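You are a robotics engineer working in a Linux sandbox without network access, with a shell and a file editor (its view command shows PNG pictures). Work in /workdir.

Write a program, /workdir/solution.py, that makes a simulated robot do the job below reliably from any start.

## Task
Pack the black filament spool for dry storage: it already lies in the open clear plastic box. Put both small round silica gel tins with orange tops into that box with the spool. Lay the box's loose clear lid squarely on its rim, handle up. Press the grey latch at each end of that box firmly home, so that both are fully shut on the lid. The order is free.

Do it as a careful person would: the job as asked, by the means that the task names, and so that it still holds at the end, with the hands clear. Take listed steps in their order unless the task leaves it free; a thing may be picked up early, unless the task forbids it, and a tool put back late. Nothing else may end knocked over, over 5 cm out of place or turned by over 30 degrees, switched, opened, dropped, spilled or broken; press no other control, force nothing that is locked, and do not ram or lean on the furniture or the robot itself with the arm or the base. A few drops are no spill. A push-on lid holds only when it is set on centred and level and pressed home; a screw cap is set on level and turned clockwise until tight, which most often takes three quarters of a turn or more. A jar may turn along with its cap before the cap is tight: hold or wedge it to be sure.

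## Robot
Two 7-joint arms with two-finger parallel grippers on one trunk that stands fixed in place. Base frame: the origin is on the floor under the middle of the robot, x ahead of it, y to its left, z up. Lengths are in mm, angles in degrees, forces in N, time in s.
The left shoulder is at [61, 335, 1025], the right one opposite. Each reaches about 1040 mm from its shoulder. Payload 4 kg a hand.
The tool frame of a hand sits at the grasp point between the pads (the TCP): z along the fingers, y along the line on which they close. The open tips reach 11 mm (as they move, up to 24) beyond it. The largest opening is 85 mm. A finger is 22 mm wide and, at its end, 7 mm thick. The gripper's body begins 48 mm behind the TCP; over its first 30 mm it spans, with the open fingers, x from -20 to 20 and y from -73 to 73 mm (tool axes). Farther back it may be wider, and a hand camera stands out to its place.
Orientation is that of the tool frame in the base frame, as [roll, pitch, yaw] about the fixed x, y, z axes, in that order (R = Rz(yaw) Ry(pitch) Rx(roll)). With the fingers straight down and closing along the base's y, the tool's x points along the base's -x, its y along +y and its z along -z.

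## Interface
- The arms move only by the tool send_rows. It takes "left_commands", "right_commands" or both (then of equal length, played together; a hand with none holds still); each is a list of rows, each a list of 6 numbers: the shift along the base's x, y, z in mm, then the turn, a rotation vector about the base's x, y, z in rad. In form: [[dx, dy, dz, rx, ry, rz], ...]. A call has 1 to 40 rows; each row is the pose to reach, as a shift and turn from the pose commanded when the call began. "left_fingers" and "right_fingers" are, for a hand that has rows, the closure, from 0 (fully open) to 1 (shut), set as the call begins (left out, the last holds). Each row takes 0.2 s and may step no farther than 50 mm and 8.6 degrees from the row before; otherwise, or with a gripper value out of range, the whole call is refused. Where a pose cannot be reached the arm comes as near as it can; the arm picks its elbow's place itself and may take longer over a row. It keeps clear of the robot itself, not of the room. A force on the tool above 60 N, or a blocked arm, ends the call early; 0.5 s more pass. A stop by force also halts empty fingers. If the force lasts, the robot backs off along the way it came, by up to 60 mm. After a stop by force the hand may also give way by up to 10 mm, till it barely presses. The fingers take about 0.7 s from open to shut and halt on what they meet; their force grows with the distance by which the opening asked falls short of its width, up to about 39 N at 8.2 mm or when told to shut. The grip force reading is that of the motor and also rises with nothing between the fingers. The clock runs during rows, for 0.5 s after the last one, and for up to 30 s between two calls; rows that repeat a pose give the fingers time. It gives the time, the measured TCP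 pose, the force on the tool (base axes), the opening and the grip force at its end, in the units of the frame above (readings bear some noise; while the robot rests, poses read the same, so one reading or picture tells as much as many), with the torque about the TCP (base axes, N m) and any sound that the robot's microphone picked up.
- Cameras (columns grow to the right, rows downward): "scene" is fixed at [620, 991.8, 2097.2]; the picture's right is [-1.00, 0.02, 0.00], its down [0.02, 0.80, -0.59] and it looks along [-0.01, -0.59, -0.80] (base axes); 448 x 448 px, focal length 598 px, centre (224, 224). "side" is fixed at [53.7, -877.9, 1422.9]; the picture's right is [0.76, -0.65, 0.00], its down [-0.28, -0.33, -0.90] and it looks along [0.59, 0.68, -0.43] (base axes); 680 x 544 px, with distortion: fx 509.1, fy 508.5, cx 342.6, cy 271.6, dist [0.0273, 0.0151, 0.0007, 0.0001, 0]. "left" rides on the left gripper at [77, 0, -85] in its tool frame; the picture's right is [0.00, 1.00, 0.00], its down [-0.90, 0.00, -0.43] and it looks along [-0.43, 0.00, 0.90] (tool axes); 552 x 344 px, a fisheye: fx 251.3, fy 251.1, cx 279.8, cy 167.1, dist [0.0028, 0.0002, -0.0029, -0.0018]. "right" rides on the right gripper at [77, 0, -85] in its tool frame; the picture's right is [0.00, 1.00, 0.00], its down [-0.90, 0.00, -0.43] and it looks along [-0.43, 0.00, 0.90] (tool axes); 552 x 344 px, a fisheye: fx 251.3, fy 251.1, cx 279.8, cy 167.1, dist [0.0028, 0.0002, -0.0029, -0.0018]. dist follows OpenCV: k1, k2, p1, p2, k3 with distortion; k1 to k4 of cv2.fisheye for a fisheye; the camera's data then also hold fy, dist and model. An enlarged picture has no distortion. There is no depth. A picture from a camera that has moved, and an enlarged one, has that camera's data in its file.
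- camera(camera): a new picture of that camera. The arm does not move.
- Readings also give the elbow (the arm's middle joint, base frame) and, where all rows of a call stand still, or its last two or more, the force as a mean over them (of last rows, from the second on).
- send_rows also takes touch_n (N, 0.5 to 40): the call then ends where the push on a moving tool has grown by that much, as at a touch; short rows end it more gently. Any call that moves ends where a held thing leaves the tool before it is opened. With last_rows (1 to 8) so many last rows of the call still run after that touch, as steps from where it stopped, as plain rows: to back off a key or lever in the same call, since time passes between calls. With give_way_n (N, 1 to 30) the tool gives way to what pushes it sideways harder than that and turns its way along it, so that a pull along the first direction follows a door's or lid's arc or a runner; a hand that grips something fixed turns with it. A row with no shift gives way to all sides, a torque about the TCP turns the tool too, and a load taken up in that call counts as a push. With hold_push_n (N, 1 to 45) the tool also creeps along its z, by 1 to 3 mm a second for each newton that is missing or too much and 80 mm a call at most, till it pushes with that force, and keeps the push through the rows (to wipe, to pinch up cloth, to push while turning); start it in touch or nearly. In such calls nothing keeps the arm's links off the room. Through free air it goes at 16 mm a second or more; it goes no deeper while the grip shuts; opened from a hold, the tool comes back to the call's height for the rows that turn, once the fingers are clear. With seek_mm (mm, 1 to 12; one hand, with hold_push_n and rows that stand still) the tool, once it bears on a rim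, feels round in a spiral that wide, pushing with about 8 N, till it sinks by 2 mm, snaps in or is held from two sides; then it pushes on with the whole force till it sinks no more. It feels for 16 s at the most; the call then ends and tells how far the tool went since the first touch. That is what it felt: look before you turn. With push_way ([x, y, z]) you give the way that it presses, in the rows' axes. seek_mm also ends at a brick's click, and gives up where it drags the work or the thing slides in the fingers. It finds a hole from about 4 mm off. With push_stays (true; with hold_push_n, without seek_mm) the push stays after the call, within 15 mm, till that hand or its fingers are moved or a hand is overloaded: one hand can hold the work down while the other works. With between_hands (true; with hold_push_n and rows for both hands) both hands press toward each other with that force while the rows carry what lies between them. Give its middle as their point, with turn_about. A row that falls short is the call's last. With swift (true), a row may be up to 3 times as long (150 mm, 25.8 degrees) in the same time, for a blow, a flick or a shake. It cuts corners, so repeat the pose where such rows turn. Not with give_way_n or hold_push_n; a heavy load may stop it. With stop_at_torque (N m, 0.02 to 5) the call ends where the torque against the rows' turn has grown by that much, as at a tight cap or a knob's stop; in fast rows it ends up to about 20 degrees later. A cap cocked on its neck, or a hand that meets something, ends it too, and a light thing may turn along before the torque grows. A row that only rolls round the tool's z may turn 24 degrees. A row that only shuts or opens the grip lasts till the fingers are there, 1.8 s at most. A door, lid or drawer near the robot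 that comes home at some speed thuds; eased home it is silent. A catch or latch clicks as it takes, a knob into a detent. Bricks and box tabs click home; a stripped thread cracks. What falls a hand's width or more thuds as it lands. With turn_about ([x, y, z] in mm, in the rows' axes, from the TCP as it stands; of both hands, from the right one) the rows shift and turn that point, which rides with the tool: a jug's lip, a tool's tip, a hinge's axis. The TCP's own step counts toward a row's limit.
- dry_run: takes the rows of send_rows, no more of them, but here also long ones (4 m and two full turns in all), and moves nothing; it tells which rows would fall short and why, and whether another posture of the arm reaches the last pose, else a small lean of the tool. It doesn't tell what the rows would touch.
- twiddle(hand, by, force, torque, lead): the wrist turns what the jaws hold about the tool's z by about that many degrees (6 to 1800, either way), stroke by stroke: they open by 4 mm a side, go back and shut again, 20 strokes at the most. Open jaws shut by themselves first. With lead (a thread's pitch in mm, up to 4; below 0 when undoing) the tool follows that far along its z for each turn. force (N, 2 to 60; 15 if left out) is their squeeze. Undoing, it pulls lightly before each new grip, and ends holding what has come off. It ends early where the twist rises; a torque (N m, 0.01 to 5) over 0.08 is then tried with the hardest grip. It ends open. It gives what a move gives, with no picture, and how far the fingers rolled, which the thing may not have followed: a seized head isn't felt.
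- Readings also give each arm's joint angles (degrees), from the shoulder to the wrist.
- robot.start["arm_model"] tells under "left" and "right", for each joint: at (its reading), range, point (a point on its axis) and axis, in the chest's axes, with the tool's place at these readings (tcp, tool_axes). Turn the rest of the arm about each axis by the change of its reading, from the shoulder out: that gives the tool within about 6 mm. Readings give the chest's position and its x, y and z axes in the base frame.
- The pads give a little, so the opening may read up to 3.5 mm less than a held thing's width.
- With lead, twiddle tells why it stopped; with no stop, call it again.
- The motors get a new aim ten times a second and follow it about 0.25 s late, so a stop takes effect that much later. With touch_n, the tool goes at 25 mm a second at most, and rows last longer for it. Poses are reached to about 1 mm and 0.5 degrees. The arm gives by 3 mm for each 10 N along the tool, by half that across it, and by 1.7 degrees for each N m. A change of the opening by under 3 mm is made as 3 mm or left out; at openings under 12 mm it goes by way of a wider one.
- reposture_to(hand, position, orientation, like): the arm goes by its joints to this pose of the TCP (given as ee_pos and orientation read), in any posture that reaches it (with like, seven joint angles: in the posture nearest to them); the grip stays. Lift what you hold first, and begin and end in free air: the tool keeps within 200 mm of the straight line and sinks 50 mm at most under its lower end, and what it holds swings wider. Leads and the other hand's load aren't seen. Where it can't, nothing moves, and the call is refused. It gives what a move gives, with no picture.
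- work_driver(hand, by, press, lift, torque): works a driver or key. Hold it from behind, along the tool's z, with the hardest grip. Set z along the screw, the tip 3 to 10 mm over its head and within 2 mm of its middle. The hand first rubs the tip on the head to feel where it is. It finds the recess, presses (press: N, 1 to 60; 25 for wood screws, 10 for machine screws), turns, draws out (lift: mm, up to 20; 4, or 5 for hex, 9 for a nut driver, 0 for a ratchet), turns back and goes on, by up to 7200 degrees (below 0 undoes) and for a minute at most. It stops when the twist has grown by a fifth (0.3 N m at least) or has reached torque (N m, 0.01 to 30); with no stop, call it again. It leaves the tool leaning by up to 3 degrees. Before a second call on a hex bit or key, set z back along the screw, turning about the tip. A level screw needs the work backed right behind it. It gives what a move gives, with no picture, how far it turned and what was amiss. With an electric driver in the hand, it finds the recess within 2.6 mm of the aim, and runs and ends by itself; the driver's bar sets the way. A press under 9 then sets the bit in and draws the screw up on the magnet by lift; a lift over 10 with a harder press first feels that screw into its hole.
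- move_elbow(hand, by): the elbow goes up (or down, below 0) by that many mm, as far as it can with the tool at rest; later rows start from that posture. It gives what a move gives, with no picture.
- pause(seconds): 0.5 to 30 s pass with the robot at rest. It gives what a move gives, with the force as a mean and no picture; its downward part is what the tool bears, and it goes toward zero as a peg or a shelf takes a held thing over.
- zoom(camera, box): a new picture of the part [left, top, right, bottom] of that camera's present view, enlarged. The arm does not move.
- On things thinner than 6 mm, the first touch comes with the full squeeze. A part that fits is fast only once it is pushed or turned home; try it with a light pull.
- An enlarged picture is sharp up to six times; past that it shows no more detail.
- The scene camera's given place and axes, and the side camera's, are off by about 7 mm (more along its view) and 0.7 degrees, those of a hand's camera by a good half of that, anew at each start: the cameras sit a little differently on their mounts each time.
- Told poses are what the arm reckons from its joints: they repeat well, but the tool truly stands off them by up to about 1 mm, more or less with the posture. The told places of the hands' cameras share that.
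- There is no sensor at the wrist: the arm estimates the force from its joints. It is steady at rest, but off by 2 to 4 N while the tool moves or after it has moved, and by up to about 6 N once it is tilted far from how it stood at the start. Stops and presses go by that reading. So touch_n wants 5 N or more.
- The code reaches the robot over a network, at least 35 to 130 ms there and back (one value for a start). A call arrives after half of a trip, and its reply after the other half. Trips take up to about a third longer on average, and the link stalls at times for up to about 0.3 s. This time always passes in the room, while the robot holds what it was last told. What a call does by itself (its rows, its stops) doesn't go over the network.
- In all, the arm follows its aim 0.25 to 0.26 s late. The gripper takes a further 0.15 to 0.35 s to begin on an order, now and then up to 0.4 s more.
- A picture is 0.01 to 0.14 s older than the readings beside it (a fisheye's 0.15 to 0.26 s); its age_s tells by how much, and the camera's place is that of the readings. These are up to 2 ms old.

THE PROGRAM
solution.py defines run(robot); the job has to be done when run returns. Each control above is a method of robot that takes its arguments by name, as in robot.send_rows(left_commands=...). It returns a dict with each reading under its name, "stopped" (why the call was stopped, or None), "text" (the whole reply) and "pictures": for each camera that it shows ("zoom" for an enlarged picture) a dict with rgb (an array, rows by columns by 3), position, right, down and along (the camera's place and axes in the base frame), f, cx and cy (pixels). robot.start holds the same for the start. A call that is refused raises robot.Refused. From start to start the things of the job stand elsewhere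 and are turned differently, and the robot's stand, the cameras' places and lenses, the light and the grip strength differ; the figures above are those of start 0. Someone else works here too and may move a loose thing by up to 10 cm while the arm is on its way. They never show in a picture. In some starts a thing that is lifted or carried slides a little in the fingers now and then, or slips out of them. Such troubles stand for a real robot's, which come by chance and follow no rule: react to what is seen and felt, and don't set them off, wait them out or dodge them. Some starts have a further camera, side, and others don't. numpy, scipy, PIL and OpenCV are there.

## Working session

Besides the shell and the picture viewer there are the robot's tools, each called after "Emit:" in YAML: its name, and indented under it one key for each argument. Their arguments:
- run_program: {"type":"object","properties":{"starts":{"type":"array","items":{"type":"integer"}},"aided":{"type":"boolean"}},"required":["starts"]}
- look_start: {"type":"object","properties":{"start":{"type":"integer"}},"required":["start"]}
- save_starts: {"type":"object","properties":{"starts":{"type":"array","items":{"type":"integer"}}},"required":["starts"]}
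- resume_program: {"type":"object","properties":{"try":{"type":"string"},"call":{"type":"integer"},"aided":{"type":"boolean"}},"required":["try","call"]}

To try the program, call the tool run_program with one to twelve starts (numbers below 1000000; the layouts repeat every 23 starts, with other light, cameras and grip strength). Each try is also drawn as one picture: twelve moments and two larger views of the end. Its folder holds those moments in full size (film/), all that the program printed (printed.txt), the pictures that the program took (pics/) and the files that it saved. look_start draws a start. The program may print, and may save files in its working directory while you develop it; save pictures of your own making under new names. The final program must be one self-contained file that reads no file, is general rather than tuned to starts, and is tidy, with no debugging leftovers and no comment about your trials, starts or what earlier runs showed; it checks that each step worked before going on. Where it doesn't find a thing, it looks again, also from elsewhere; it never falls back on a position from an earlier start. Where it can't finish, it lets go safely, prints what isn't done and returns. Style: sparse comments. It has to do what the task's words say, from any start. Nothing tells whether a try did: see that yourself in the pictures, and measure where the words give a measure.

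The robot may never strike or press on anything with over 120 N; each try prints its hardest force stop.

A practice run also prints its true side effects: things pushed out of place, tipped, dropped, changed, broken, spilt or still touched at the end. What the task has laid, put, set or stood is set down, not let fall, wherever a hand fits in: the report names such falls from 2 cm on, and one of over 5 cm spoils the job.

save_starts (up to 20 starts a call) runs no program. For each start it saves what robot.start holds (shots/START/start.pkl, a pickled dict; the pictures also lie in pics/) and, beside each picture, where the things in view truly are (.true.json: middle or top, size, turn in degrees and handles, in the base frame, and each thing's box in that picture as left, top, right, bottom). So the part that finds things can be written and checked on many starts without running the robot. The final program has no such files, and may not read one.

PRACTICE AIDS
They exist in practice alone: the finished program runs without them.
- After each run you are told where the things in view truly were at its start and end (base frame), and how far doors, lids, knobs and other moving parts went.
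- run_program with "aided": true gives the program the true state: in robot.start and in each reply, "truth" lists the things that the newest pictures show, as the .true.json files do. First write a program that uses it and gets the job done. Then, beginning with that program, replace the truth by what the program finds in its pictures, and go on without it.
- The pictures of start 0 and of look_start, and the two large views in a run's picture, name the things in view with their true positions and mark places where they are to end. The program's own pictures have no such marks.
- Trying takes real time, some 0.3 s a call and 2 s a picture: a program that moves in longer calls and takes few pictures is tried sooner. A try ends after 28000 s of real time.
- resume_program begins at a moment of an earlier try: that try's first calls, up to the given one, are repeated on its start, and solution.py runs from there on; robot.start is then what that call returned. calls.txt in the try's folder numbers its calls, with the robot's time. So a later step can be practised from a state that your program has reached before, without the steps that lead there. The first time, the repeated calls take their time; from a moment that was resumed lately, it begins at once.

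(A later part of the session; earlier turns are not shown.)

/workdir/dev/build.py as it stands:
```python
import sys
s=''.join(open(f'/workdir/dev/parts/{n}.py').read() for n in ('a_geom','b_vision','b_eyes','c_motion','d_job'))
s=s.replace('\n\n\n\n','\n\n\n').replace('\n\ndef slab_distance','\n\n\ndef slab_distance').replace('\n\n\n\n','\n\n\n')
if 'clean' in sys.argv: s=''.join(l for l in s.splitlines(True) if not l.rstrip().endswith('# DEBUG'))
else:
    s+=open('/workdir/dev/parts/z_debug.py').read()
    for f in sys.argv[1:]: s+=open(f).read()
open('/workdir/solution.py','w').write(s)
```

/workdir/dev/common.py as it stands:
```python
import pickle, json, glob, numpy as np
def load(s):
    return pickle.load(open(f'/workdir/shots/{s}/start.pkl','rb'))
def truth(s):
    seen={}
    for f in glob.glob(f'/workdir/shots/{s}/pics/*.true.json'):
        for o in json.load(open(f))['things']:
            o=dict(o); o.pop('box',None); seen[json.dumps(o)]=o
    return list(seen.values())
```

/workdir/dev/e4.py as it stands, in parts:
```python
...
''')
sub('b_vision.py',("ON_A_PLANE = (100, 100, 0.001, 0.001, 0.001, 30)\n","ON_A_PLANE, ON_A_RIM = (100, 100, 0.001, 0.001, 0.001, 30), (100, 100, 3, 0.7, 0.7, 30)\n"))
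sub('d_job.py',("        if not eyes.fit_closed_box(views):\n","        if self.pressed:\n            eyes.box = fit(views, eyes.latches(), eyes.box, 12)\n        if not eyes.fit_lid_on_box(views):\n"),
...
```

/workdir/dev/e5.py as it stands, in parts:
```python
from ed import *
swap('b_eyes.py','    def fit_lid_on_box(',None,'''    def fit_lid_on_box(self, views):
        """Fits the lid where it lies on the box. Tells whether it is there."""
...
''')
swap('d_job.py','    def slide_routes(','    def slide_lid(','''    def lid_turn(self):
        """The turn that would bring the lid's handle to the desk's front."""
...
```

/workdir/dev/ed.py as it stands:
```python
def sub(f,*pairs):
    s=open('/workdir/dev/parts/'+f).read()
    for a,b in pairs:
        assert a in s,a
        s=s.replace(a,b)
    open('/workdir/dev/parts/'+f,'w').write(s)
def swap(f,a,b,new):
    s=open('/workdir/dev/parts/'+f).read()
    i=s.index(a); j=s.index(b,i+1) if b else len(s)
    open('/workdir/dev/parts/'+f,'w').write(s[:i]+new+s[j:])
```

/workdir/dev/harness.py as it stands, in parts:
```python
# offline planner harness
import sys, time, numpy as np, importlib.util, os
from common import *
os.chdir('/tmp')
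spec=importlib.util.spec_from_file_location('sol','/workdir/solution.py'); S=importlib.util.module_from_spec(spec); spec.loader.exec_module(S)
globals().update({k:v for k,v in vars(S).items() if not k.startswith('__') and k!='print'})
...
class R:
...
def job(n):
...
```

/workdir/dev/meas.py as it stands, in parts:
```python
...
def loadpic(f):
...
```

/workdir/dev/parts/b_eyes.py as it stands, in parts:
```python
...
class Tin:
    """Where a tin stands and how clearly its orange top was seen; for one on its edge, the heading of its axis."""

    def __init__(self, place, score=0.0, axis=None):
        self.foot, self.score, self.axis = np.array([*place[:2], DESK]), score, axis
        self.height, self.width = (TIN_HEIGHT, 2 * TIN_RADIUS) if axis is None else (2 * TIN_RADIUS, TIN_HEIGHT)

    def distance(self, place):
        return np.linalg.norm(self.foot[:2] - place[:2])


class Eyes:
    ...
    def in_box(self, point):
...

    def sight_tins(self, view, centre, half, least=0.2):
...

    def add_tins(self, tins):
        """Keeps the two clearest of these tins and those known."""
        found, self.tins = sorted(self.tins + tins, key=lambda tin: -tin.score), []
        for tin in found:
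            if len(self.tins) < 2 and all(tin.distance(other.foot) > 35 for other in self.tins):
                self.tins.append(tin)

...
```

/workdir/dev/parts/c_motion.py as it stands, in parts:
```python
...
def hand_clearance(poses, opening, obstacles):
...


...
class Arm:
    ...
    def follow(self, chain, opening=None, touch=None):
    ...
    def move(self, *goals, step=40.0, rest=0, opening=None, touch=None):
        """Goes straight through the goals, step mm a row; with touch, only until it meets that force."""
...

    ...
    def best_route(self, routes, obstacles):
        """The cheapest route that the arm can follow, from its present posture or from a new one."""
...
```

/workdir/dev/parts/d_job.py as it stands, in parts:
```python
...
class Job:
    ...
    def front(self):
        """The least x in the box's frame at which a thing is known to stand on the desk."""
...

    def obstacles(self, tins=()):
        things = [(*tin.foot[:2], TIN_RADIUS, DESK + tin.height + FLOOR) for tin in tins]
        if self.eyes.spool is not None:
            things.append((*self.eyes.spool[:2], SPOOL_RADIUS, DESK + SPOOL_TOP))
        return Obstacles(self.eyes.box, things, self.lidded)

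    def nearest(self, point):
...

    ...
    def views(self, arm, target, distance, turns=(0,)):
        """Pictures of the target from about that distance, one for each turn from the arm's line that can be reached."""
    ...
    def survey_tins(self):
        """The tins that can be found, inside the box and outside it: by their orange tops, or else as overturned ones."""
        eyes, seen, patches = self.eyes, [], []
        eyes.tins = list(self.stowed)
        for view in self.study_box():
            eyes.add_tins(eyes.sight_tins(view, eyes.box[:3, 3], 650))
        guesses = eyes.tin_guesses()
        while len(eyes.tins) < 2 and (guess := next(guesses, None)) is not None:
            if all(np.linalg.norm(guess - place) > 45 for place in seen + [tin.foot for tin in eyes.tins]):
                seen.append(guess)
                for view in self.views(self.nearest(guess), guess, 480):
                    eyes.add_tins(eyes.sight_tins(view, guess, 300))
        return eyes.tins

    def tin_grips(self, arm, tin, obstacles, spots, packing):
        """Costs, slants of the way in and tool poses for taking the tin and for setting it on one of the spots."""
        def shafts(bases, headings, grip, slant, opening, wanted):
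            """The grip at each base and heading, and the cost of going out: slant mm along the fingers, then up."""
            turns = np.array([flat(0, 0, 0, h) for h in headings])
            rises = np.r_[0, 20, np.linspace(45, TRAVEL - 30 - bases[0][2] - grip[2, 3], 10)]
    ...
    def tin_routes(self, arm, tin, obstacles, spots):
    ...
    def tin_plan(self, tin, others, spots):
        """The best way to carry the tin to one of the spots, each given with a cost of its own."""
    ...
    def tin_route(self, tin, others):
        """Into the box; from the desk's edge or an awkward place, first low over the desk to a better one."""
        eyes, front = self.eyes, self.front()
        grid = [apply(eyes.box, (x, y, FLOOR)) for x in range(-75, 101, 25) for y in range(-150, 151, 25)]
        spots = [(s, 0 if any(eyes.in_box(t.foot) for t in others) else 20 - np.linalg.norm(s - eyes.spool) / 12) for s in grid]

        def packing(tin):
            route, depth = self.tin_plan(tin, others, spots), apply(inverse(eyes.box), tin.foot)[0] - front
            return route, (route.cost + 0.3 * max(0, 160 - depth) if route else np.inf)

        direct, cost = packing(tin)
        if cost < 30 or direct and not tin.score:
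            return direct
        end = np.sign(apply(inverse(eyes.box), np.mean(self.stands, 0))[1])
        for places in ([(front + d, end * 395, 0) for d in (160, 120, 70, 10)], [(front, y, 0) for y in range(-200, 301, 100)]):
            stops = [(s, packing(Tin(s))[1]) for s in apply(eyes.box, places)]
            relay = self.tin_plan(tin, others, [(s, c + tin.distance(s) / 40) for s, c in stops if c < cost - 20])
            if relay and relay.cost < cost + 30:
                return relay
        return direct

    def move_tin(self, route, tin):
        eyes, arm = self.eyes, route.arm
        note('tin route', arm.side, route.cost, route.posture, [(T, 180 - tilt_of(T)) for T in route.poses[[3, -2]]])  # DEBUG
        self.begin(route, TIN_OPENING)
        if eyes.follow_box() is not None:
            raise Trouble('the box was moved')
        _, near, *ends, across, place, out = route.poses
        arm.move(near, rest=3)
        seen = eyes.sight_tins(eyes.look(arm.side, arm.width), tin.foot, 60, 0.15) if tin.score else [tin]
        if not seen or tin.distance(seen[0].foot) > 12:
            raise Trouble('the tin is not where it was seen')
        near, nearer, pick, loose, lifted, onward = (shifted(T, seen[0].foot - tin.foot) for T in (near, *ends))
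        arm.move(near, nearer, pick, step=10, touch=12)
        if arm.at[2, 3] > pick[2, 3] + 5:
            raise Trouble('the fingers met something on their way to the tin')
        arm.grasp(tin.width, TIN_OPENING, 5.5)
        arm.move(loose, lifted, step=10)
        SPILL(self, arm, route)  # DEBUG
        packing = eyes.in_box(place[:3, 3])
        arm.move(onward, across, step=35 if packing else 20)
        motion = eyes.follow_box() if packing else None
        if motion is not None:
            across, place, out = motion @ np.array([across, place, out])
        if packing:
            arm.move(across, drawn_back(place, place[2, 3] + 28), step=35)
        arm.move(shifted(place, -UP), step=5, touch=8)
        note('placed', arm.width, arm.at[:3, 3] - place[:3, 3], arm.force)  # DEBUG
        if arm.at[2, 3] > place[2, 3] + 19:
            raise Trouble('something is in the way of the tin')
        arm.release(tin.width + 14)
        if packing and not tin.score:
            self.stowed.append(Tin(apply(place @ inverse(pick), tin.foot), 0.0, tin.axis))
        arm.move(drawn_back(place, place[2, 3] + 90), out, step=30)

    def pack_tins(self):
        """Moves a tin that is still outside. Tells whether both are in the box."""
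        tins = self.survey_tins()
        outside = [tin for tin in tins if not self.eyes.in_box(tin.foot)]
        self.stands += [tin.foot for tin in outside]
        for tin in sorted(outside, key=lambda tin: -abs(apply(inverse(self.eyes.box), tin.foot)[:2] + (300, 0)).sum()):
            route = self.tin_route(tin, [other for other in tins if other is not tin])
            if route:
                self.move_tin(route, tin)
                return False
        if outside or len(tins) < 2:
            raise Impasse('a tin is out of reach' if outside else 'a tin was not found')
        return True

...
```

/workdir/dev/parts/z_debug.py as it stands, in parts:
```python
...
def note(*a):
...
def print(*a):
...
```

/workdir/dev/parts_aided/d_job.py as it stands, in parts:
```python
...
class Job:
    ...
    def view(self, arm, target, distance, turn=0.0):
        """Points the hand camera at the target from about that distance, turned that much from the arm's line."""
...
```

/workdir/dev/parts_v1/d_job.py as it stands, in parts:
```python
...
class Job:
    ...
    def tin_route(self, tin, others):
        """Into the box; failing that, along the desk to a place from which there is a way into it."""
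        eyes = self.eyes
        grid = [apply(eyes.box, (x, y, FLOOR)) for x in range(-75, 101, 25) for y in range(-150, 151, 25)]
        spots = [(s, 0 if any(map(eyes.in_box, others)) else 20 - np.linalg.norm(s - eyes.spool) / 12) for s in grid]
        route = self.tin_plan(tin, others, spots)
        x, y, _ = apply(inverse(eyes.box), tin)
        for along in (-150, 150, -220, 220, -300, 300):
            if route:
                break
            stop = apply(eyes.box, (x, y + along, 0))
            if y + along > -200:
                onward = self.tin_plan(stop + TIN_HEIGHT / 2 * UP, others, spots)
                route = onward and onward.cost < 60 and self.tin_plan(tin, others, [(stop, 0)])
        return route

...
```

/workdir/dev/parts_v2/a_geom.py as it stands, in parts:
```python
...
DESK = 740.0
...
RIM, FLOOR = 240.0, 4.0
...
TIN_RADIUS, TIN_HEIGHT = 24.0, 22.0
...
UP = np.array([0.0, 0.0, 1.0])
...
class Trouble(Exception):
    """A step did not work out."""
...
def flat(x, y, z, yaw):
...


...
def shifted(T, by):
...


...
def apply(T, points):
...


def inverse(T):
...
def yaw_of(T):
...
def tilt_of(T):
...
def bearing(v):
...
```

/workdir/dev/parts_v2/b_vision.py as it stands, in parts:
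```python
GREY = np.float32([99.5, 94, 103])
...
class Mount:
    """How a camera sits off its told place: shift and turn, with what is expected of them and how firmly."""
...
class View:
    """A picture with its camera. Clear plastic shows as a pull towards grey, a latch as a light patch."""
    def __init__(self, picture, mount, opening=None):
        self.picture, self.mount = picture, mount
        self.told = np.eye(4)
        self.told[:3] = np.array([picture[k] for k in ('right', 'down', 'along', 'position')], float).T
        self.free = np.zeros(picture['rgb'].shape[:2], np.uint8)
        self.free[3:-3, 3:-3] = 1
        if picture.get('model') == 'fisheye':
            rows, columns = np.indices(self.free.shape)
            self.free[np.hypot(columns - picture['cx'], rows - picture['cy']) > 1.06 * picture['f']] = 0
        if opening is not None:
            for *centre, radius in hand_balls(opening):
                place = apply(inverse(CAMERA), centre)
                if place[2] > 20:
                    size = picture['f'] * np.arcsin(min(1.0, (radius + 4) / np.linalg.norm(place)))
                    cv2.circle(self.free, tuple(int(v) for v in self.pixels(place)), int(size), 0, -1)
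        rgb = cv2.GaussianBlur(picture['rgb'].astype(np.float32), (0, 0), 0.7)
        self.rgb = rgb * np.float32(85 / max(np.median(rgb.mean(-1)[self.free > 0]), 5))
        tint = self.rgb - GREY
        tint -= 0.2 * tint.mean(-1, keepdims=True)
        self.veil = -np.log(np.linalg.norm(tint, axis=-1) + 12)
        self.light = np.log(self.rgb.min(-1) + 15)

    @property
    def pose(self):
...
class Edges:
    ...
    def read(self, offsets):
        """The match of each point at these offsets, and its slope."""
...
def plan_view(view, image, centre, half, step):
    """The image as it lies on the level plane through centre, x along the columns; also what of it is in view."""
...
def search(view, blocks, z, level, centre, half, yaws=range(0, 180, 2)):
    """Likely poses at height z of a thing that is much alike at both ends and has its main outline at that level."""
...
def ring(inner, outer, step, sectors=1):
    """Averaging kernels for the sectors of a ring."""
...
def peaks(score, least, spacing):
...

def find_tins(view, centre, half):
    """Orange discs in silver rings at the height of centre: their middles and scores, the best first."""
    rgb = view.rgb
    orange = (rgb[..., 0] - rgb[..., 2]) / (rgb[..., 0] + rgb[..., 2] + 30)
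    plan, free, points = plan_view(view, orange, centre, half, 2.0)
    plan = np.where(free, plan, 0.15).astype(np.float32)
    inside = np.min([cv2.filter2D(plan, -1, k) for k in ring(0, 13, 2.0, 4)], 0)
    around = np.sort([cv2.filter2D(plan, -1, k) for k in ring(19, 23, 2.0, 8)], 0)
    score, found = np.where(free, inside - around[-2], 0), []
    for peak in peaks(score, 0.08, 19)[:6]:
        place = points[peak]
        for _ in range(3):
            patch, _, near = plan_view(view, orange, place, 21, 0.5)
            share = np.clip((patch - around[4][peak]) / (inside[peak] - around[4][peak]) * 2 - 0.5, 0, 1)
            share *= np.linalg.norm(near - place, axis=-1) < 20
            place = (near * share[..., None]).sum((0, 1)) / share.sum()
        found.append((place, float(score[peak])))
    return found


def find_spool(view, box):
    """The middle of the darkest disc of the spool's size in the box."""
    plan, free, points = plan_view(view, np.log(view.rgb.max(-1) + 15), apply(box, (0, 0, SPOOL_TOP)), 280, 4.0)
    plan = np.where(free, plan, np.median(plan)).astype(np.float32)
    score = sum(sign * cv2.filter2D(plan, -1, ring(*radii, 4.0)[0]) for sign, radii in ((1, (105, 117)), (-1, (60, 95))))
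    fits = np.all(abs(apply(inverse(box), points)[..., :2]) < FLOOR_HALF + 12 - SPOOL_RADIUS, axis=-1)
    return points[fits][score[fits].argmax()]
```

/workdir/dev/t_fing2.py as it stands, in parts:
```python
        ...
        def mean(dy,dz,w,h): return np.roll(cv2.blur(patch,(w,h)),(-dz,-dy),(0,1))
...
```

```bash
cd /workdir/dev; cat > h_t5.py <<'E'
from harness import *
j=job(4); B=j.eyes.box; other=[Tin(apply(B,(-24,126,0)),.5)]
grid = [apply(B, (x, y, FLOOR)) for x in range(-75, 101, 25) for y in range(-150, 151, 25)]
ob=j.obstacles(other); L=j.arms[0]
for x,y in ((-218,140),(-208,102),(-209,171)):
    tin=Tin(apply(B,(x,y,0)),.5)
    d=j.tin_plan(tin,other,[(s,0) for s in grid]); print((x,y),'direct',d.arm.side,round(d.cost),round(180-tilt_of(d.poses[3])),round(yaw_of(d.poses[3])-45))
    for s in ((-220,250),(-220,280),(-220,320),(-210,360),(-210,395),(-150,395),(-100,395),(-60,395)):
        rs=list(itertools.islice(j.tin_routes(L,tin,ob,[(apply(B,(*s,0)),0)]),120))
        b=L.best_route(rs,ob) if rs else None
        print('   ',s,len(rs),rs and round(rs[0].cost),b and (round(b.cost),round(180-tilt_of(b.poses[3])),round(yaw_of(b.poses[3])-45),round(yaw_of(b.poses[-2])-45)))
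E
timeout 500 python3 h_t5.py | cut -c1-220
```

```text
(-218, 140) direct left 66 58 68
    (-220, 250) 4 46 None
    (-220, 280) 12 42 None
    (-220, 320) 4 46 None
    (-210, 360) 16 39 None
    (-210, 395) 12 38 None
    (-150, 395) 12 32 None
    (-100, 395) 12 32 None
    (-60, 395) 12 32 None
(-208, 102) direct left 64 58 60
    (-220, 250) 6 49 None
    (-220, 280) 10 43 None
    (-220, 320) 6 47 None
    (-210, 360) 12 39 None
    (-210, 395) 10 39 None
    (-150, 395) 10 32 None
    (-100, 395) 10 32 None
    (-60, 395) 10 32 None
(-209, 171) direct left 68 58 -60
    (-220, 250) 2 46 None
    (-220, 280) 6 42 None
    (-220, 320) 2 46 None
    (-210, 360) 8 40 None
    (-210, 395) 6 40 None
    (-150, 395) 6 34 None
    (-100, 395) 6 34 None
    (-60, 395) 6 34 None
```

```bash
cd /workdir/dev; python3 - <<'E'
from ed import *
sub('d_job.py',
('''        for places in ([(front + d, end * 395, 0) for d in (160, 120, 70, 10)], [(front, y, 0) for y in range(-200, 301, 100)]):
''','''        inland, along = [(front + d, end * 395, 0) for d in (160, 120, 80)], [(front, y, 0) for y in range(-200, 401, 100)]
        for places in (inland,) if direct and direct.cost < 75 else (inland, along):
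'''))
E
python3 build.py; cat data.py common.py | head -70; ls /workdir/runs/028_start106/pics | grep -v png | head -8; python3 -c "
import json;print(json.load(open('/workdir/runs/028_start106/pics/051_left.json')))"
```

```text
import glob,os,json,numpy as np,cv2
from looks import looks
from meas import loadpic
def runs(pattern='0[01][2349]_start*'):
    return sorted(os.path.basename(d) for d in glob.glob('/workdir/runs/'+pattern) if os.path.exists(d+'/looks.json') and os.path.basename(d)[:3] in ('012','014','019'))
def tr(l,name):
    return [o for o in l['truth'] if o['name']==name]
import pickle, json, glob, numpy as np
def load(s):
    return pickle.load(open(f'/workdir/shots/{s}/start.pkl','rb'))
def truth(s):
    seen={}
    for f in glob.glob(f'/workdir/shots/{s}/pics/*.true.json'):
        for o in json.load(open(f))['things']:
            o=dict(o); o.pop('box',None); seen[json.dumps(o)]=o
    return list(seen.values())
000_left.json
000_right.json
000_scene.json
000_side.json
001_scene.json
004_left.json
006_left.json
009_left.json
{'position': [140.3, 637.4, 1242.3], 'right': [0.9633, -0.2685, -0.0046], 'down': [-0.2651, -0.9536, 0.1428], 'along': [-0.0427, -0.1364, -0.9898], 'f': 251.3, 'cx': 279.8, 'cy': 167.1, 'fy': 251.1, 'dist': [0.0028, 0.0002, -0.0029, -0.0018], 'model': 'fisheye', 'age_s': 0.241}
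```

```bash
cd /workdir/dev; cat meas.py | head -20; python3 - <<'E'
from ed import *
sub('b_vision.py',
('''def find_tins(view, centre, half):
    """Orange discs in silver rings at the height of centre: their middles and scores, the best first."""
    rgb = view.rgb
    orange = (rgb[..., 0] - rgb[..., 2]) / (rgb[..., 0] + rgb[..., 2] + 30)
    plan, free, points = plan_view(view, orange, centre, half, 2.0)
''','''def find_tins(view, centre, half):
    """Orange discs in silver rings at the height of centre: their middles and scores, the best first."""
    plan, free, points = plan_view(view, view.orange, centre, half, 2.0)
'''),
('plan_view(view, orange, place, 21, 0.5)','plan_view(view, view.orange, place, 21, 0.5)'),
('''        self.light = np.log(self.rgb.min(-1) + 15)
''','''        self.light = np.log(self.rgb.min(-1) + 15)
        self.orange = (self.rgb[..., 0] - self.rgb[..., 2]) / (self.rgb[..., 0] + self.rgb[..., 2] + 30)
'''))
E
python3 build.py
cat > t_s1.py <<'E'
from harness import *
from meas import loadpic
import cv2
d='/workdir/runs/028_start106/pics/'
tiles=[]
for f,c in (('051_left',(84,678)),('059_left',(84,678)),('028_left',(84,678)),('014_left',(92,800))):
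    v=View(loadpic(d+f),Mount(3,.3),85)
    cen=np.array([*c,DESK+24])
    rgb,free,pts=plan_view(v,v.rgb,cen,270,2.0)
    o=plan_view(v,v.orange,cen,270,2.0)[0]
    g=rgb; 
    sat=(g.max(-1)-g.min(-1))/(g.max(-1)+20)
    s=np.clip((0.36-sat)/0.16,0,1)*np.clip((g.min(-1)-25)/25,0,1)
    tiles.append(np.vstack([np.clip(rgb*1.2,0,255),np.dstack([s*255]*3)]).astype(np.uint8))
    print(f,rgb[135,122:149:2].round().astype(int).tolist())
cv2.imwrite('/workdir/dev/m.png',np.hstack(tiles)[...,::-1])
E
python3 t_s1.py
```

```text
import sys, json, cv2, numpy as np
sys.path.insert(0,'/workdir/dev')
from lib0 import project
def loadpic(f):
    p=json.load(open(f.replace('.png','.json')))
    p={k:(np.array(v) if isinstance(v,list) else v) for k,v in p.items()}
    p['rgb']=cv2.imread(f)[:,:,::-1].copy(); return p
def rectify(pic,o,ex,ey,xr,yr,res):
    xs=np.arange(xr[0],xr[1],res); ys=np.arange(yr[0],yr[1],res)
    P=np.asarray(o,float)+xs[None,:,None]*np.asarray(ex,float)+ys[:,None,None]*np.asarray(ey,float)
    uv=np.nan_to_num(project(pic,P),nan=-1).astype(np.float32)
    return cv2.remap(pic['rgb'],uv[...,0],uv[...,1],cv2.INTER_CUBIC)
def grid(im,xr,yr,res,step=10):
    im=im[:,:,::-1].copy()
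    for x in range(int(np.ceil(xr[0]/step))*step,int(xr[1]),step):
        u=int((x-xr[0])/res); cv2.line(im,(u,0),(u,8),(0,255,255),1); cv2.putText(im,str(x),(u-10,20),0,0.35,(0,255,255),1)
        for y in range(int(np.ceil(yr[0]/step))*step,int(yr[1]),step): cv2.circle(im,(u,int((y-yr[0])/res)),1,(0,255,0),-1)
    for y in range(int(np.ceil(yr[0]/step))*step,int(yr[1]),step):
        v=int((y-yr[0])/res); cv2.line(im,(0,v),(8,v),(0,255,255),1); cv2.putText(im,str(y),(10,v+4),0,0.35,(0,255,255),1)
    return imTraceback (most recent call last):
  File "/workdir/dev/t_s1.py", line 7, in <module>
    v=View(loadpic(d+f),Mount(3,.3),85)
           ~~~~~~~^^^^^
  File "/workdir/dev/meas.py", line 5, in loadpic
    p=json.load(open(f.replace('.png','.json')))
                ~~~~^^^^^^^^^^^^^^^^^^^^^^^^^^^
FileNotFoundError: [Errno 2] No such file or directory: '/workdir/runs/028_start106/pics/051_left'
```

```bash
cd /workdir/dev; sed -i "s/loadpic(d+f)/loadpic(d+f+'.png')/" t_s1.py; python3 t_s1.py
```

```text
051_left [[172, 105, 88], [166, 104, 88], [173, 129, 125], [223, 203, 217], [229, 216, 236], [232, 220, 239], [231, 220, 239], [226, 215, 232], [178, 151, 155], [125, 75, 61], [166, 109, 93], [177, 116, 101], [182, 120, 104], [182, 119, 104]]
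059_left [[138, 82, 66], [138, 85, 74], [165, 138, 143], [175, 167, 183], [170, 165, 183], [164, 159, 177], [161, 156, 173], [154, 141, 152], [110, 73, 66], [127, 74, 57], [146, 89, 71], [153, 94, 75], [163, 98, 78], [175, 105, 84]]
028_left [[32, 27, 29], [32, 27, 29], [32, 27, 29], [33, 28, 29], [32, 28, 30], [33, 28, 31], [33, 28, 31], [33, 28, 30], [33, 28, 31], [32, 27, 30], [31, 27, 29], [30, 26, 28], [32, 28, 31], [34, 30, 32]]
014_left [[61, 81, 83], [59, 80, 82], [58, 78, 78], [55, 76, 78], [50, 74, 75], [47, 70, 72], [49, 72, 73], [47, 70, 71], [49, 72, 73], [45, 70, 72], [39, 66, 67], [50, 73, 74], [55, 77, 77], [52, 71, 73]]
```

View /workdir/dev/m.png

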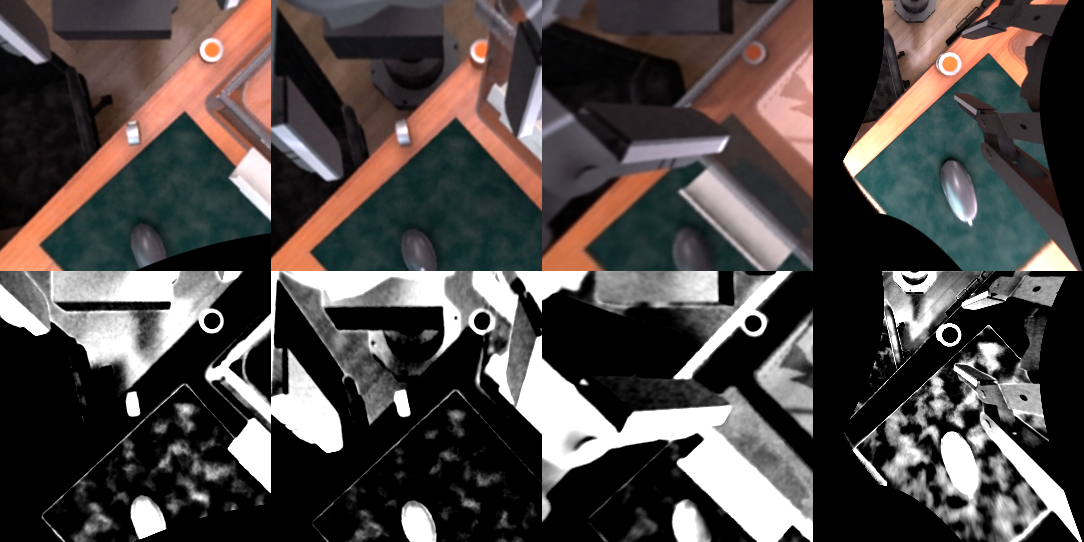

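```bash
cd /workdir/dev; python3 - <<'E'
from ed import *
sub('b_vision.py',
('''def find_spool(view, box):
''','''def find_overturned(view, centre, half):
    """Silver patches of a tin's size, the clearest first: their middles and, for one on its edge, the heading of its axis."""
    level, found = view.rgb.mean(-1), []
    hue = np.linalg.norm(view.rgb / (level[..., None] + 1) - GREY / GREY.mean(), axis=-1)
    silver = np.clip(2 - hue / 0.12, 0, 1) * np.clip(level / 25 - 1.5, 0, 1)
    plan, free, points = plan_view(view, silver, centre, half, 2.0)
    plan = np.where(free, plan, 0.5).astype(np.float32)
    around = np.sort([cv2.filter2D(plan, -1, k) for k in ring(30, 36, 2.0, 8)], 0)[-3:].mean(0)
    score = cv2.filter2D(plan, -1, ring(0, 10, 2.0)[0]) - around
    for peak in peaks(score, 0.5, 25):
        place = points[peak]
        for _ in range(3):
            patch, _, near = plan_view(view, silver, place, 30, 1.0)
            share = (patch * (np.linalg.norm(near - place, axis=-1) < 30)).ravel() ** 2
            place = share @ near.reshape(-1, 3) / share.sum()
        variances, axes = np.linalg.eigh(np.cov(near.reshape(-1, 3)[:, :2].T, aweights=share))
        narrow, wide = np.sqrt(variances)
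        note('patch', place[:2], score[peak], narrow, wide, bearing(axes[:, 0]), share.sum() / (4 * np.pi * narrow * wide))  # DEBUG
        if narrow > 4 and 8.5 < wide < 15.5 and share.sum() > 9 * narrow * wide:
            found.append((place, bearing(axes[:, 0]) if narrow < 0.72 * wide else None))
    return found


def find_spool(view, box):
'''))
E
python3 build.py
cat > t_s2.py <<'E'
from harness import *
from meas import loadpic
import glob,re
out=[]
S.note=lambda *a: out.append(a)
for d in sorted(glob.glob('/workdir/runs/'+sys.argv[1]+'*')):
    log=open(d+'/log.txt').read()
    m=re.search(r'box fit \w+ <(\S+) (\S+) \S+ \|(\S+)>',log); B=flat(float(m[1]),float(m[2]),DESK,float(m[3]))
    tags=[l.split()[4] for l in log.split('\n') if 'look#' in l]
    fs=sorted(f for f in glob.glob(d+'/pics/*.png') if '/000_' not in f)
    for f,tag in zip(fs,tags):
        if not tag.endswith('.views') or 'closed' in tag or 'lid' in tag: continue
        v=View(loadpic(f),Mount(3,.3),85); del out[:]
        c=np.array([*v.pose[:2,3],DESK+23])
        r=find_overturned(v,c,300)
        for a in out:
            l=apply(inverse(B),(*a[1],0))
            ok=any(np.allclose(p[:2],a[1]) for p,_ in r)
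            if l[0]>-250 and (ok or len(sys.argv)>2): print(d[-8:],f[-12:-4],'OK ' if ok else '   ',a[1].round(),l[:2].round(),np.round(a[2:],2).tolist())
E
python3 t_s2.py 028
```

```text
start100 036_left OK  [671. 345.] [-81. 195.] [0.56, 9.48, 15.22, -64.11, 0.72]
start101 057_left OK  [730. 259.] [ -51. -382.] [0.78, 11.72, 15.33, -45.64, 0.86]
start102 006_left OK  [804. 356.] [  4. 204.] [0.53, 9.26, 14.56, -98.22, 0.87]
start102 006_left OK  [931. 520.] [131. 369.] [0.51, 13.29, 15.33, -89.25, 0.98]
start102 032_left OK  [1008.  488.] [208. 336.] [0.59, 13.65, 14.0, -157.89, 0.9]
start102 032_left OK  [775. 354.] [-25. 203.] [0.51, 10.59, 14.93, -96.5, 0.9]
start102 053_left OK  [1009.  488.] [209. 336.] [0.54, 13.3, 13.88, -171.34, 0.91]
start104 005_left OK  [951. 433.] [202. 332.] [0.73, 13.34, 13.84, -147.6, 0.96]
start104 85_right OK  [827. 466.] [ 79. 366.] [0.51, 12.56, 15.1, -110.93, 0.93]
start105 005_left OK  [ 545. -147.] [-205. -297.] [0.87, 7.54, 14.63, 169.83, 0.84]
start105 005_left OK  [951. 487.] [200. 337.] [0.59, 9.85, 14.71, -145.05, 0.85]
start105 033_left OK  [951. 489.] [200. 339.] [0.74, 10.8, 14.99, -147.42, 0.84]
start105 033_left OK  [ 544. -148.] [-206. -299.] [0.74, 6.54, 15.0, 170.1, 0.89]
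start105 057_left OK  [ 544. -147.] [-206. -298.] [0.74, 6.56, 15.2, 169.21, 0.92]
start105 057_left OK  [952. 490.] [201. 340.] [0.71, 11.31, 14.8, -146.51, 0.84]
start106 051_left OK  [ 79. 675.] [-215.  370.] [1.0, 6.06, 12.31, 173.76, 0.97]
start106 059_left OK  [ 76. 672.] [-219.  370.] [1.0, 6.26, 13.59, 167.42, 0.96]
start106 105_left OK  [ 78. 674.] [-216.  370.] [1.0, 6.05, 12.43, 173.34, 0.96]
start106 112_left OK  [ 76. 672.] [-220.  370.] [1.0, 6.22, 13.25, 168.16, 0.96]
start106 131_left OK  [101. 912.] [-32. 523.] [0.72, 11.67, 14.28, 175.88, 0.87]
start106 136_left OK  [ 79. 675.] [-215.  370.] [1.0, 6.05, 12.37, 173.1, 0.97]
start106 143_left OK  [ 75. 672.] [-220.  371.] [1.0, 6.12, 12.93, 167.95, 0.96]
start108 032_left OK  [961. 439.] [211. 339.] [0.88, 13.15, 15.15, -169.27, 0.82]
start108 054_left OK  [959. 438.] [209. 337.] [0.84, 12.79, 14.86, -162.38, 0.83]
start109 008_left OK  [784. -89.] [  35. -187.] [0.53, 13.14, 14.51, -93.17, 0.97]
start109 034_left OK  [961. 440.] [210. 342.] [0.6, 13.46, 14.42, 159.34, 0.94]
start109 054_left OK  [960. 440.] [209. 343.] [0.7, 13.51, 14.49, 155.71, 0.93]
start109 072_left OK  [959. 440.] [208. 342.] [0.59, 13.63, 14.21, -178.41, 0.93]
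start109 75_right OK  [ 993. -777.] [ 246. -875.] [0.66, 10.94, 14.23, -97.21, 0.95]
start109 78_right OK  [ 991. -774.] [ 245. -871.] [0.76, 10.16, 14.65, -91.9, 0.95]
start109 78_right OK  [1161. -256.] [ 413. -353.] [0.64, 13.77, 13.95, 151.19, 0.97]
start109 82_right OK  [ 990. -778.] [ 243. -876.] [0.72, 11.89, 12.95, -102.11, 0.94]
start109 82_right OK  [1154. -836.] [ 407. -932.] [0.54, 13.53, 14.23, -79.57, 0.97]
start109 101_left OK  [961. 440.] [210. 343.] [0.61, 13.43, 14.51, 154.16, 0.93]
start109 04_right OK  [ 993. -777.] [ 246. -875.] [0.7, 10.82, 14.12, -95.65, 0.95]
start109 07_right OK  [ 991. -774.] [ 245. -871.] [0.78, 10.09, 14.51, -91.91, 0.95]
start109 07_right OK  [1161. -256.] [ 412. -353.] [0.6, 13.81, 13.95, 157.98, 0.97]
start109 10_right OK  [ 990. -778.] [ 243. -876.] [0.72, 11.82, 12.94, -99.11, 0.94]
start109 34_right OK  [ 607. -229.] [-142. -328.] [0.54, 6.05, 15.34, -83.19, 0.92]
start110 034_left OK  [961. 438.] [212. 335.] [0.81, 13.37, 15.22, -177.11, 0.86]
start110 055_left OK  [962. 438.] [212. 335.] [0.77, 13.35, 15.13, 178.29, 0.87]
start111 005_left OK  [952. 431.] [203. 329.] [0.68, 10.03, 14.87, -140.74, 0.81]
start111 034_left OK  [958. 440.] [209. 338.] [0.75, 13.78, 15.24, 160.44, 0.8]
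start111 058_left OK  [958. 440.] [209. 338.] [0.77, 13.78, 15.21, 160.83, 0.8]
start111 68_right OK  [826. 461.] [ 77. 359.] [0.62, 13.59, 15.37, -114.1, 0.98]
```

```bash
cd /workdir/dev; python3 - <<'E'
from ed import *
sub('b_vision.py',
('"""Silver patches of a tin\'s size, the clearest first: their middles and, for one on its edge, the heading of its axis."""',
 '"""Silver patches of a tin\'s size: their middles, their scores and, for one on its edge, the heading of its axis."""'),
('peaks(score, 0.5, 25)','peaks(score, 0.6, 25)'),
('''        if narrow > 4 and 8.5 < wide < 15.5 and share.sum() > 9 * narrow * wide:
            found.append((place, bearing(axes[:, 0]) if narrow < 0.72 * wide else None))
''','''        if narrow > 4 and 8.5 < wide < 14.2 and share.sum() > 10.5 * narrow * wide:
            found.append((place, float(score[peak]), bearing(axes[:, 0]) if narrow < 0.75 * wide else None))
'''))
sub('b_eyes.py',
('''    """Where a tin stands and how clearly its orange top was seen; for one on its edge, the heading of its axis."""

    def __init__(self, place, score=0.0, axis=None):
        self.foot, self.score, self.axis = np.array([*place[:2], DESK]), score, axis
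''','''    """Where a tin stands and how clearly it was seen; for one on its edge, the heading of its axis."""

    def __init__(self, place, score=0.0, axis=None, upright=True):
        self.foot, self.score, self.axis, self.upright = np.array([*place[:2], DESK]), score, axis, upright
'''),
('''    def add_tins(self, tins):
        """Keeps the two clearest of these tins and those known."""
        found, self.tins = sorted(self.tins + tins, key=lambda tin: -tin.score), []
''','''    def sight_overturned(self, view, centre, half):
        return [Tin(*found, upright=False) for found in find_overturned(view, np.array([*centre[:2], DESK + TIN_RADIUS]), half)]

    def add_tins(self, tins):
        """Keeps the two clearest of these tins and those known."""
        found, self.tins = sorted(self.tins + tins, key=lambda tin: (tin.upright, tin.score), reverse=True), []
'''))
sub('d_job.py',
('''                    eyes.add_tins(eyes.sight_tins(view, guess, 300))
        return eyes.tins
''','''                    eyes.add_tins(eyes.sight_tins(view, guess, 300))
                    patches += eyes.sight_overturned(view, guess, 300)
        for patch in sorted(patches, key=lambda patch: -patch.score)[:6]:
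            if len(eyes.tins) < 2 and self.depth(patch.foot) > -25 and all(patch.distance(tin.foot) > 35 for tin in eyes.tins):
                for view in self.views(self.nearest(patch.foot), patch.foot, 400):
                    eyes.add_tins(eyes.sight_overturned(view, patch.foot, 40))
        return eyes.tins
'''),
('''    def obstacles(self, tins=()):
''','''    def depth(self, place):
        return apply(inverse(self.eyes.box), place)[0] - self.front()

    def obstacles(self, tins=()):
'''),
('''            route, depth = self.tin_plan(tin, others, spots), apply(inverse(eyes.box), tin.foot)[0] - front
            return route, (route.cost + 0.3 * max(0, 160 - depth) if route else np.inf)
''','''            route = self.tin_plan(tin, others, spots)
            return route, (route.cost + 0.3 * max(0, 160 - self.depth(tin.foot)) if route else np.inf)
'''),
('direct and not tin.score:','direct and not tin.upright:'),
('0.15) if tin.score else [tin]','0.15) if tin.upright else [tin]'),
('''        if packing and not tin.score:
            self.stowed.append(Tin(apply(place @ inverse(pick), tin.foot), 0.0, tin.axis))
''','''        if packing and not tin.upright:
            self.stowed.append(Tin(apply(place @ inverse(pick), tin.foot), 1.0, tin.axis, upright=False))
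'''),
('''        self.stands += [tin.foot for tin in outside]
        for tin in sorted(outside, key=lambda tin: -abs(apply(inverse(self.eyes.box), tin.foot)[:2] + (300, 0)).sum()):
''','''        self.stands += [tin.foot for tin in outside if tin.upright]
        outside.sort(key=lambda tin: (tin.upright, -self.depth(tin.foot) - abs(apply(inverse(self.eyes.box), tin.foot)[1])))
        for tin in outside:
'''),
('np.mean(self.stands, 0)','np.mean([tin.foot, *self.stands], 0)'),
('SPILL(self, arm, route)','SPILL(self, arm, route, tin)'),
)
E
cat > e_spill.py <<'E'

SPILLS = [0]
def SPILL(job, arm, route, tin):
    if not job.eyes.in_box(route.poses[-2][:3, 3]) or SPILLS[0] >= NSPILL or job.depth(tin.foot) < 70: return
    SPILLS[0] += 1
    T = shifted(arm.aim, 35 * UP)
    lean = 180 - tilt_of(T)
    if tin.axis is None:
        G = T @ pose(turn=(0, -(65 if lean < 15 else 60) * (1 if lean < 15 else -1), 0))
        a, b = (T @ pose(turn=(0, s * 62, 0)) for s in (1, -1))
        G = min((a, b), key=lambda G: G[2, 2] - 0.002 * hand_clearance(G[None], 50, job.obstacles())[0])
    else:
        G = max((T @ pose(turn=(s * 50, 0, 0)) for s in (1, -1)), key=lambda G: hand_clearance(G[None], 50, job.obstacles())[0])
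    note('SPILL', T, G, 180 - tilt_of(G))
    try:
        arm.move(T, G, step=25, rest=2)
    except Trouble as t:
        note('spill', t)
    arm.follow([arm.aim] * 5, opening=74)
    arm.move(shifted(arm.aim, 60 * UP)); arm.move(shifted(T, 80 * UP)); arm.load = None; arm.trail = [route.poses[0]]
    raise Trouble('spilled')
NSPILL = 2
def run(robot, whole=run):
    Job.close_box = lambda self: True
    whole(robot)
E
python3 build.py e_spill.py
```

```text
(no output)
```

Emit:
run_program:
  starts: [0,4,8,12]
  aided: true

```text
start 0: the program ran to its end; ended at 361 s after 156 calls; force stops 0; side effects: none; picture: runs/029_start0/film.png
truly, at the start (base frame, mm): silica gel tin middle [584.0, 492.0, 751.0], turned 89.0 degrees; low storage box top [800.0, 100.0, 744.0], turned 0.0 degrees; silica gel tin middle [581.0, 275.0, 751.0], turned 94.0 degrees; low storage box lid middle [780.0, -400.0, 765.0], turned -90.0 degrees; low storage box rim top [800.0, 100.0, 980.0], turned 0.0 degrees; low storage box front latch middle [800.0, -182.0, 950.0], turned to 70.0 degrees (shut 0.0, open 70.0); low storage box back latch middle [800.0, 382.0, 950.0], turned to 70.0 degrees (shut 0.0, open 70.0)
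truly, at the end (base frame, mm): silica gel tin middle [825.0, 225.0, 755.0], turned 90.0 degrees; low storage box top [800.0, 100.0, 744.0], turned 0.0 degrees; silica gel tin middle [875.0, 175.0, 755.0], turned 76.0 degrees; low storage box lid middle [780.0, -400.0, 765.0], turned -90.0 degrees; low storage box rim top [800.0, 100.0, 980.0], turned 0.0 degrees; low storage box front latch middle [800.0, -182.0, 950.0], turned to 70.0 degrees (shut 0.0, open 70.0); low storage box back latch middle [800.0, 382.0, 950.0], turned to 70.0 degrees (shut 0.0, open 70.0); low storage box middle [800.0, 100.0, 860.0], turned 0.0 degrees
truly, parts that move: low storage box front latch turns from 0 (shut) to 70 (open) degrees: 70 at the start, 70 to 70 on the way, 70 at the end; low storage box back latch turns from 0 (shut) to 70 (open) degrees: 70 at the start, 70 to 70 on the way, 70 at the end; office chair seat turns from 0 (shut) to 360 (open) degrees: -0 at the start, -0 to -0 on the way, -0 at the end; keyboard right key slides from 0 (shut) to 4 (open) mm: -0 at the start, -0 to -0 on the way, -0 at the end; mouse wheel turns from 0 (shut) to 360 (open) degrees: -0 at the start, -0 to -0 on the way, -0 at the end; keyboard down key slides from 0 (shut) to 4 (open) mm: -0 at the start, -0 to -0 on the way, -0 at the end; keyboard up key slides from 0 (shut) to 4 (open) mm: -0 at the start, -0 to -0 on the way, -0 at the end; left desk unit top drawer slides from 0 (shut) to 400 (open) mm: 0 at the start, 0 to 0 on the way, 0 at the end
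96 The left arm fell short of its goal.
102 While backing off, the left arm fell short of its goal.
105 While backing off, the left arm fell short of its goal.
106 The left arm fell short of its goal.
107 While backing off, the left arm fell short of its goal.
108 The left arm fell short of its goal.
187 The left arm fell short of its goal.
192 While backing off, the left arm fell short of its goal.
267 The left arm stopped: stopped in row 15 (left hand): the arm was blocked (upper arm on something outside); the commanded pose is n

start 4: the program ran to its end; ended at 177 s after 109 calls; force stops 0; side effects: silica was dropped, not set down; silica gel tin was let fall 7 cm into its place; picture: runs/029_start4/film.png
truly, at the start (base frame, mm): silica gel tin middle [92.0, 658.0, 751.0], turned -45.0 degrees; low storage box top [495.0, 566.0, 744.0], turned 45.0 degrees; silica gel tin middle [195.0, 559.0, 751.0], turned -41.0 degrees; low storage box lid middle [834.0, 198.0, 765.0], turned -45.0 degrees; low storage box rim top [495.0, 566.0, 980.0], turned 45.0 degrees; low storage box front latch middle [695.0, 366.0, 950.0], turned to 70.0 degrees (shut 0.0, open 70.0); low storage box back latch middle [295.0, 765.0, 950.0], turned to 70.0 degrees (shut 0.0, open 70.0)
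truly, at the end (base frame, mm): silica gel tin middle [169.0, 771.0, 767.0], turned 14.0 degrees; low storage box top [495.0, 566.0, 744.0], turned 45.0 degrees; silica gel tin middle [195.0, 559.0, 751.0], turned -41.0 degrees; low storage box lid middle [834.0, 198.0, 765.0], turned -45.0 degrees; low storage box rim top [495.0, 566.0, 980.0], turned 45.0 degrees; low storage box front latch middle [695.0, 366.0, 950.0], turned to 70.0 degrees (shut 0.0, open 70.0); low storage box back latch middle [295.0, 765.0, 950.0], turned to 70.0 degrees (shut 0.0, open 70.0); mouse middle [110.0, 923.0, 761.0], turned -20.0 degrees; mouse mat middle [170.0, 926.0, 741.0], turned -42.0 degrees; mouse wheel middle [120.0, 951.0, 770.0], turned to 0.0 degrees (shut 0.0, open 360.0); low storage box middle [495.0, 566.0, 860.0], turned 45.0 degrees
truly, parts that move: low storage box front latch turns from 0 (shut) to 70 (open) degrees: 70 at the start, 70 to 70 on the way, 70 at the end; low storage box back latch turns from 0 (shut) to 70 (open) degrees: 70 at the start, 70 to 70 on the way, 70 at the end; mouse wheel turns from 0 (shut) to 360 (open) degrees: 0 at the start, 0 to 0 on the way, 0 at the end; keyboard right key slides from 0 (shut) to 4 (open) mm: -0 at the start, -0 to -0 on the way, -0 at the end
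84 The left arm fell short of its goal.
88 While backing off, the left arm fell short of its goal.
89 While backing off, the left arm fell short of its goal.
92 The left arm fell short of its goal.
95 While backing off, the left arm fell short of its goal.
96 The left arm fell short of its goal.
98 While backing off, the left arm fell short of its goal.
99 The left arm fell short of its goal.
101 While backing off, the left arm fell short of its goal.
102 The left arm fell short of its goal.
104 While backing off, the left arm fell short of its goal.
105 The left arm fell short of its goal.
107 While backing off, the left arm fell short of its goal.
108 The left arm fell short of its goal.
109 While backing off, the left arm fell short of its goal.
110 The left arm fell short of its goal.
112 While backing off, the left arm fell short of its goal.
113 The left arm fell short of its goal.
114 While backing off, the left arm fell short of its goal.
115 The left arm fell short of its goal.
117 While backing off, the left arm fell short of its goal.
118 The left arm fell short of its goal.
119 While backing off, the left arm fell short of its goal.
120 While backing off, the left arm fell short of its goal.
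121 The left arm fell short of its goal.
122 While backing off, the left arm fell short of its goal.
123 While backing off, the left arm fell short of its goal.
124 The left arm fell short of its goal.
125 While backing off, the left arm fell short of its goal.
126 The left arm fell short of its goal.
127 While backing off, the left arm fell short of its goal.
128 While backing off, the left arm fell short of its goal.
129 The left arm fell short of its goal.
129 While backing off, the left arm fell short of its goal.
164 The left arm fell short of its goal.
168 While backing off, the left arm fell short of its goal.
169 While backing off, the left arm fell short of its goal.
170 The left arm fell short of its goal.
171 While backing off, the left arm fell short of its goal.
172 The left arm fell short of its goal.
174 While backing off, the left arm fell short of its goal.
175 The left arm fell short of its goal.
177 While backing off, the left arm fell short of its goal.
177 Not done: the tins are not both in the box.

start 8: the program ran to its end; ended at 364 s after 187 calls; force stops 0; side effects: mouse mat was pushed out of place; silica was dropped, not set down; silica gel tin was let fall 13 cm into its place; picture: runs/029_start8/film.png
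truly, at the start (base frame, mm): silica gel tin middle [530.0, 500.0, 751.0], turned -90.0 degrees; low storage box top [750.0, 150.0, 744.0], turned 0.0 degrees; silica gel tin middle [530.0, 430.0, 751.0], turned -90.0 degrees; low storage box lid middle [700.0, -337.0, 765.0], turned -94.0 degrees; low storage box rim top [750.0, 150.0, 980.0], turned 0.0 degrees; low storage box front latch middle [750.0, -132.0, 950.0], turned to 70.0 degrees (shut 0.0, open 70.0); low storage box back latch middle [750.0, 432.0, 950.0], turned to 70.0 degrees (shut 0.0, open 70.0)
truly, at the end (base frame, mm): silica gel tin middle [725.0, 278.0, 755.0], turned -92.0 degrees; low storage box top [750.0, 150.0, 744.0], turned 0.0 degrees; silica gel tin middle [672.0, 450.0, 754.0], turned 132.0 degrees; low storage box lid middle [700.0, -337.0, 765.0], turned -94.0 degrees; low storage box rim top [750.0, 150.0, 980.0], turned 0.0 degrees; low storage box front latch middle [750.0, -132.0, 950.0], turned to 70.0 degrees (shut 0.0, open 70.0); low storage box back latch middle [750.0, 432.0, 950.0], turned to 70.0 degrees (shut 0.0, open 70.0); low storage box middle [750.0, 150.0, 860.0], turned 0.0 degrees; filament spool middle [760.0, 42.0, 775.0], turned 0.0 degrees
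truly, parts that move: low storage box front latch turns from 0 (shut) to 70 (open) degrees: 70 at the start, 70 to 70 on the way, 70 at the end; low storage box back latch turns from 0 (shut) to 70 (open) degrees: 70 at the start, 70 to 70 on the way, 70 at the end; mouse wheel turns from 0 (shut) to 360 (open) degrees: 0 at the start, 0 to 0 on the way, -0 at the end; keyboard right key slides from 0 (shut) to 4 (open) mm: -0 at the start, -0 to -0 on the way, -0 at the end; left desk unit top drawer slides from 0 (shut) to 400 (open) mm: 0 at the start, 0 to 0 on the way, 0 at the end; left desk unit fourth drawer slides from 0 (shut) to 400 (open) mm: 0 at the start, 0 to 0 on the way, 0 at the end; keyboard down key slides from 0 (shut) to 4 (open) mm: -0 at the start, -0 to -0 on the way, -0 at the end; keyboard up key slides from 0 (shut) to 4 (open) mm: -0 at the start, -0 to -0 on the way, -0 at the end
91 The left arm fell short of its goal.
95 While backing off, the left arm fell short of its goal.
98 While backing off, the left arm fell short of its goal.
98 The left arm fell short of its goal.
100 While backing off, the left arm fell short of its goal.
101 The left arm fell short of its goal.
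103 While backing off, the left arm fell short of its goal.
104 The left arm fell short of its goal.
106 While backing off, the left arm fell short of its goal.
107 The left arm fell short of its goal.
234 The left arm fell short of its goal.
238 While backing off, the left arm fell short of its goal.
268 The left arm stopped: stopped in row 7 (left hand): the held thing left the tool; the commanded pose is now the measured one.
318 A tin was not found.
362 A tin was not found.
364 Not done: the tins are not both in the box.

start 12: the program ran to its end; ended at 308 s after 142 calls; force stops 0; side effects: none; picture: runs/029_start12/film.png
truly, at the start (base frame, mm): silica gel tin middle [530.0, 450.0, 751.0], turned -90.0 degrees; low storage box top [750.0, 100.0, 744.0], turned 0.0 degrees; silica gel tin middle [536.0, 253.0, 751.0], turned -153.0 degrees; low storage box lid middle [730.0, -400.0, 765.0], turned -90.0 degrees; low storage box rim top [750.0, 100.0, 980.0], turned 0.0 degrees; low storage box front latch middle [750.0, -182.0, 950.0], turned to 70.0 degrees (shut 0.0, open 70.0); low storage box back latch middle [750.0, 382.0, 950.0], turned to 70.0 degrees (shut 0.0, open 70.0)
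truly, at the end (base frame, mm): silica gel tin middle [727.0, 227.0, 755.0], turned -150.0 degrees; low storage box top [750.0, 100.0, 744.0], turned 0.0 degrees; silica gel tin middle [723.0, 154.0, 767.0], turned -45.0 degrees; low storage box lid middle [730.0, -400.0, 765.0], turned -90.0 degrees; low storage box rim top [750.0, 100.0, 980.0], turned 0.0 degrees; low storage box front latch middle [750.0, -182.0, 950.0], turned to 70.0 degrees (shut 0.0, open 70.0); low storage box back latch middle [750.0, 382.0, 950.0], turned to 70.0 degrees (shut 0.0, open 70.0); shaft coupler middle [1016.0, -464.0, 949.0], turned -90.0 degrees; shaft coupler middle [1019.0, -498.0, 949.0], turned -107.0 degrees; bed spring middle [1014.0, -461.0, 884.0], turned -97.0 degrees; bed spring middle [1013.0, -487.0, 884.0], turned -87.0 degrees; brass nozzle middle [1012.0, -565.0, 943.0], turned -82.0 degrees; orange organiser top row left drawer middle [1054.0, -498.0, 948.0], slid to 0.0 (shut 0.0, open 80.0); bed spring middle [1013.0, -514.0, 884.0], turned -87.0 degrees; low storage box middle [750.0, 100.0, 860.0], turned 0.0 degrees; brass nozzle middle [1012.0, -588.0, 943.0], turned -105.0 degrees
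truly, parts that move: low storage box front latch turns from 0 (shut) to 70 (open) degrees: 70 at the start, 70 to 70 on the way, 70 at the end; low storage box back latch turns from 0 (shut) to 70 (open) degrees: 70 at the start, 70 to 70 on the way, 70 at the end; keyboard right key slides from 0 (shut) to 4 (open) mm: -0 at the start, -0 to -0 on the way, -0 at the end; keyboard down key slides from 0 (shut) to 4 (open) mm: -0 at the start, -0 to -0 on the way, -0 at the end; mouse wheel turns from 0 (shut) to 360 (open) degrees: 0 at the start, 0 to 0 on the way, 0 at the end; keyboard up key slides from 0 (shut) to 4 (open) mm: -0 at the start, -0 to -0 on the way, -0 at the end; left desk unit top drawer slides from 0 (shut) to 400 (open) mm: 0 at the start, 0 to 0 on the way, 0 at the end; left desk unit fourth drawer slides from 0 (shut) to 400 (open) mm: 0 at the start, 0 to 0 on the way, 0 at the end
93 The left arm fell short of its goal.
97 While backing off, the left arm fell short of its goal.
132 The left arm fell short of its goal.
136 While backing off, the left arm fell short of its goal.
139 While backing off, the left arm fell short of its goal.
140 The left arm fell short of its goal.
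141 While backing off, the left arm fell short of its goal.
142 The left arm fell short of its goal.
```

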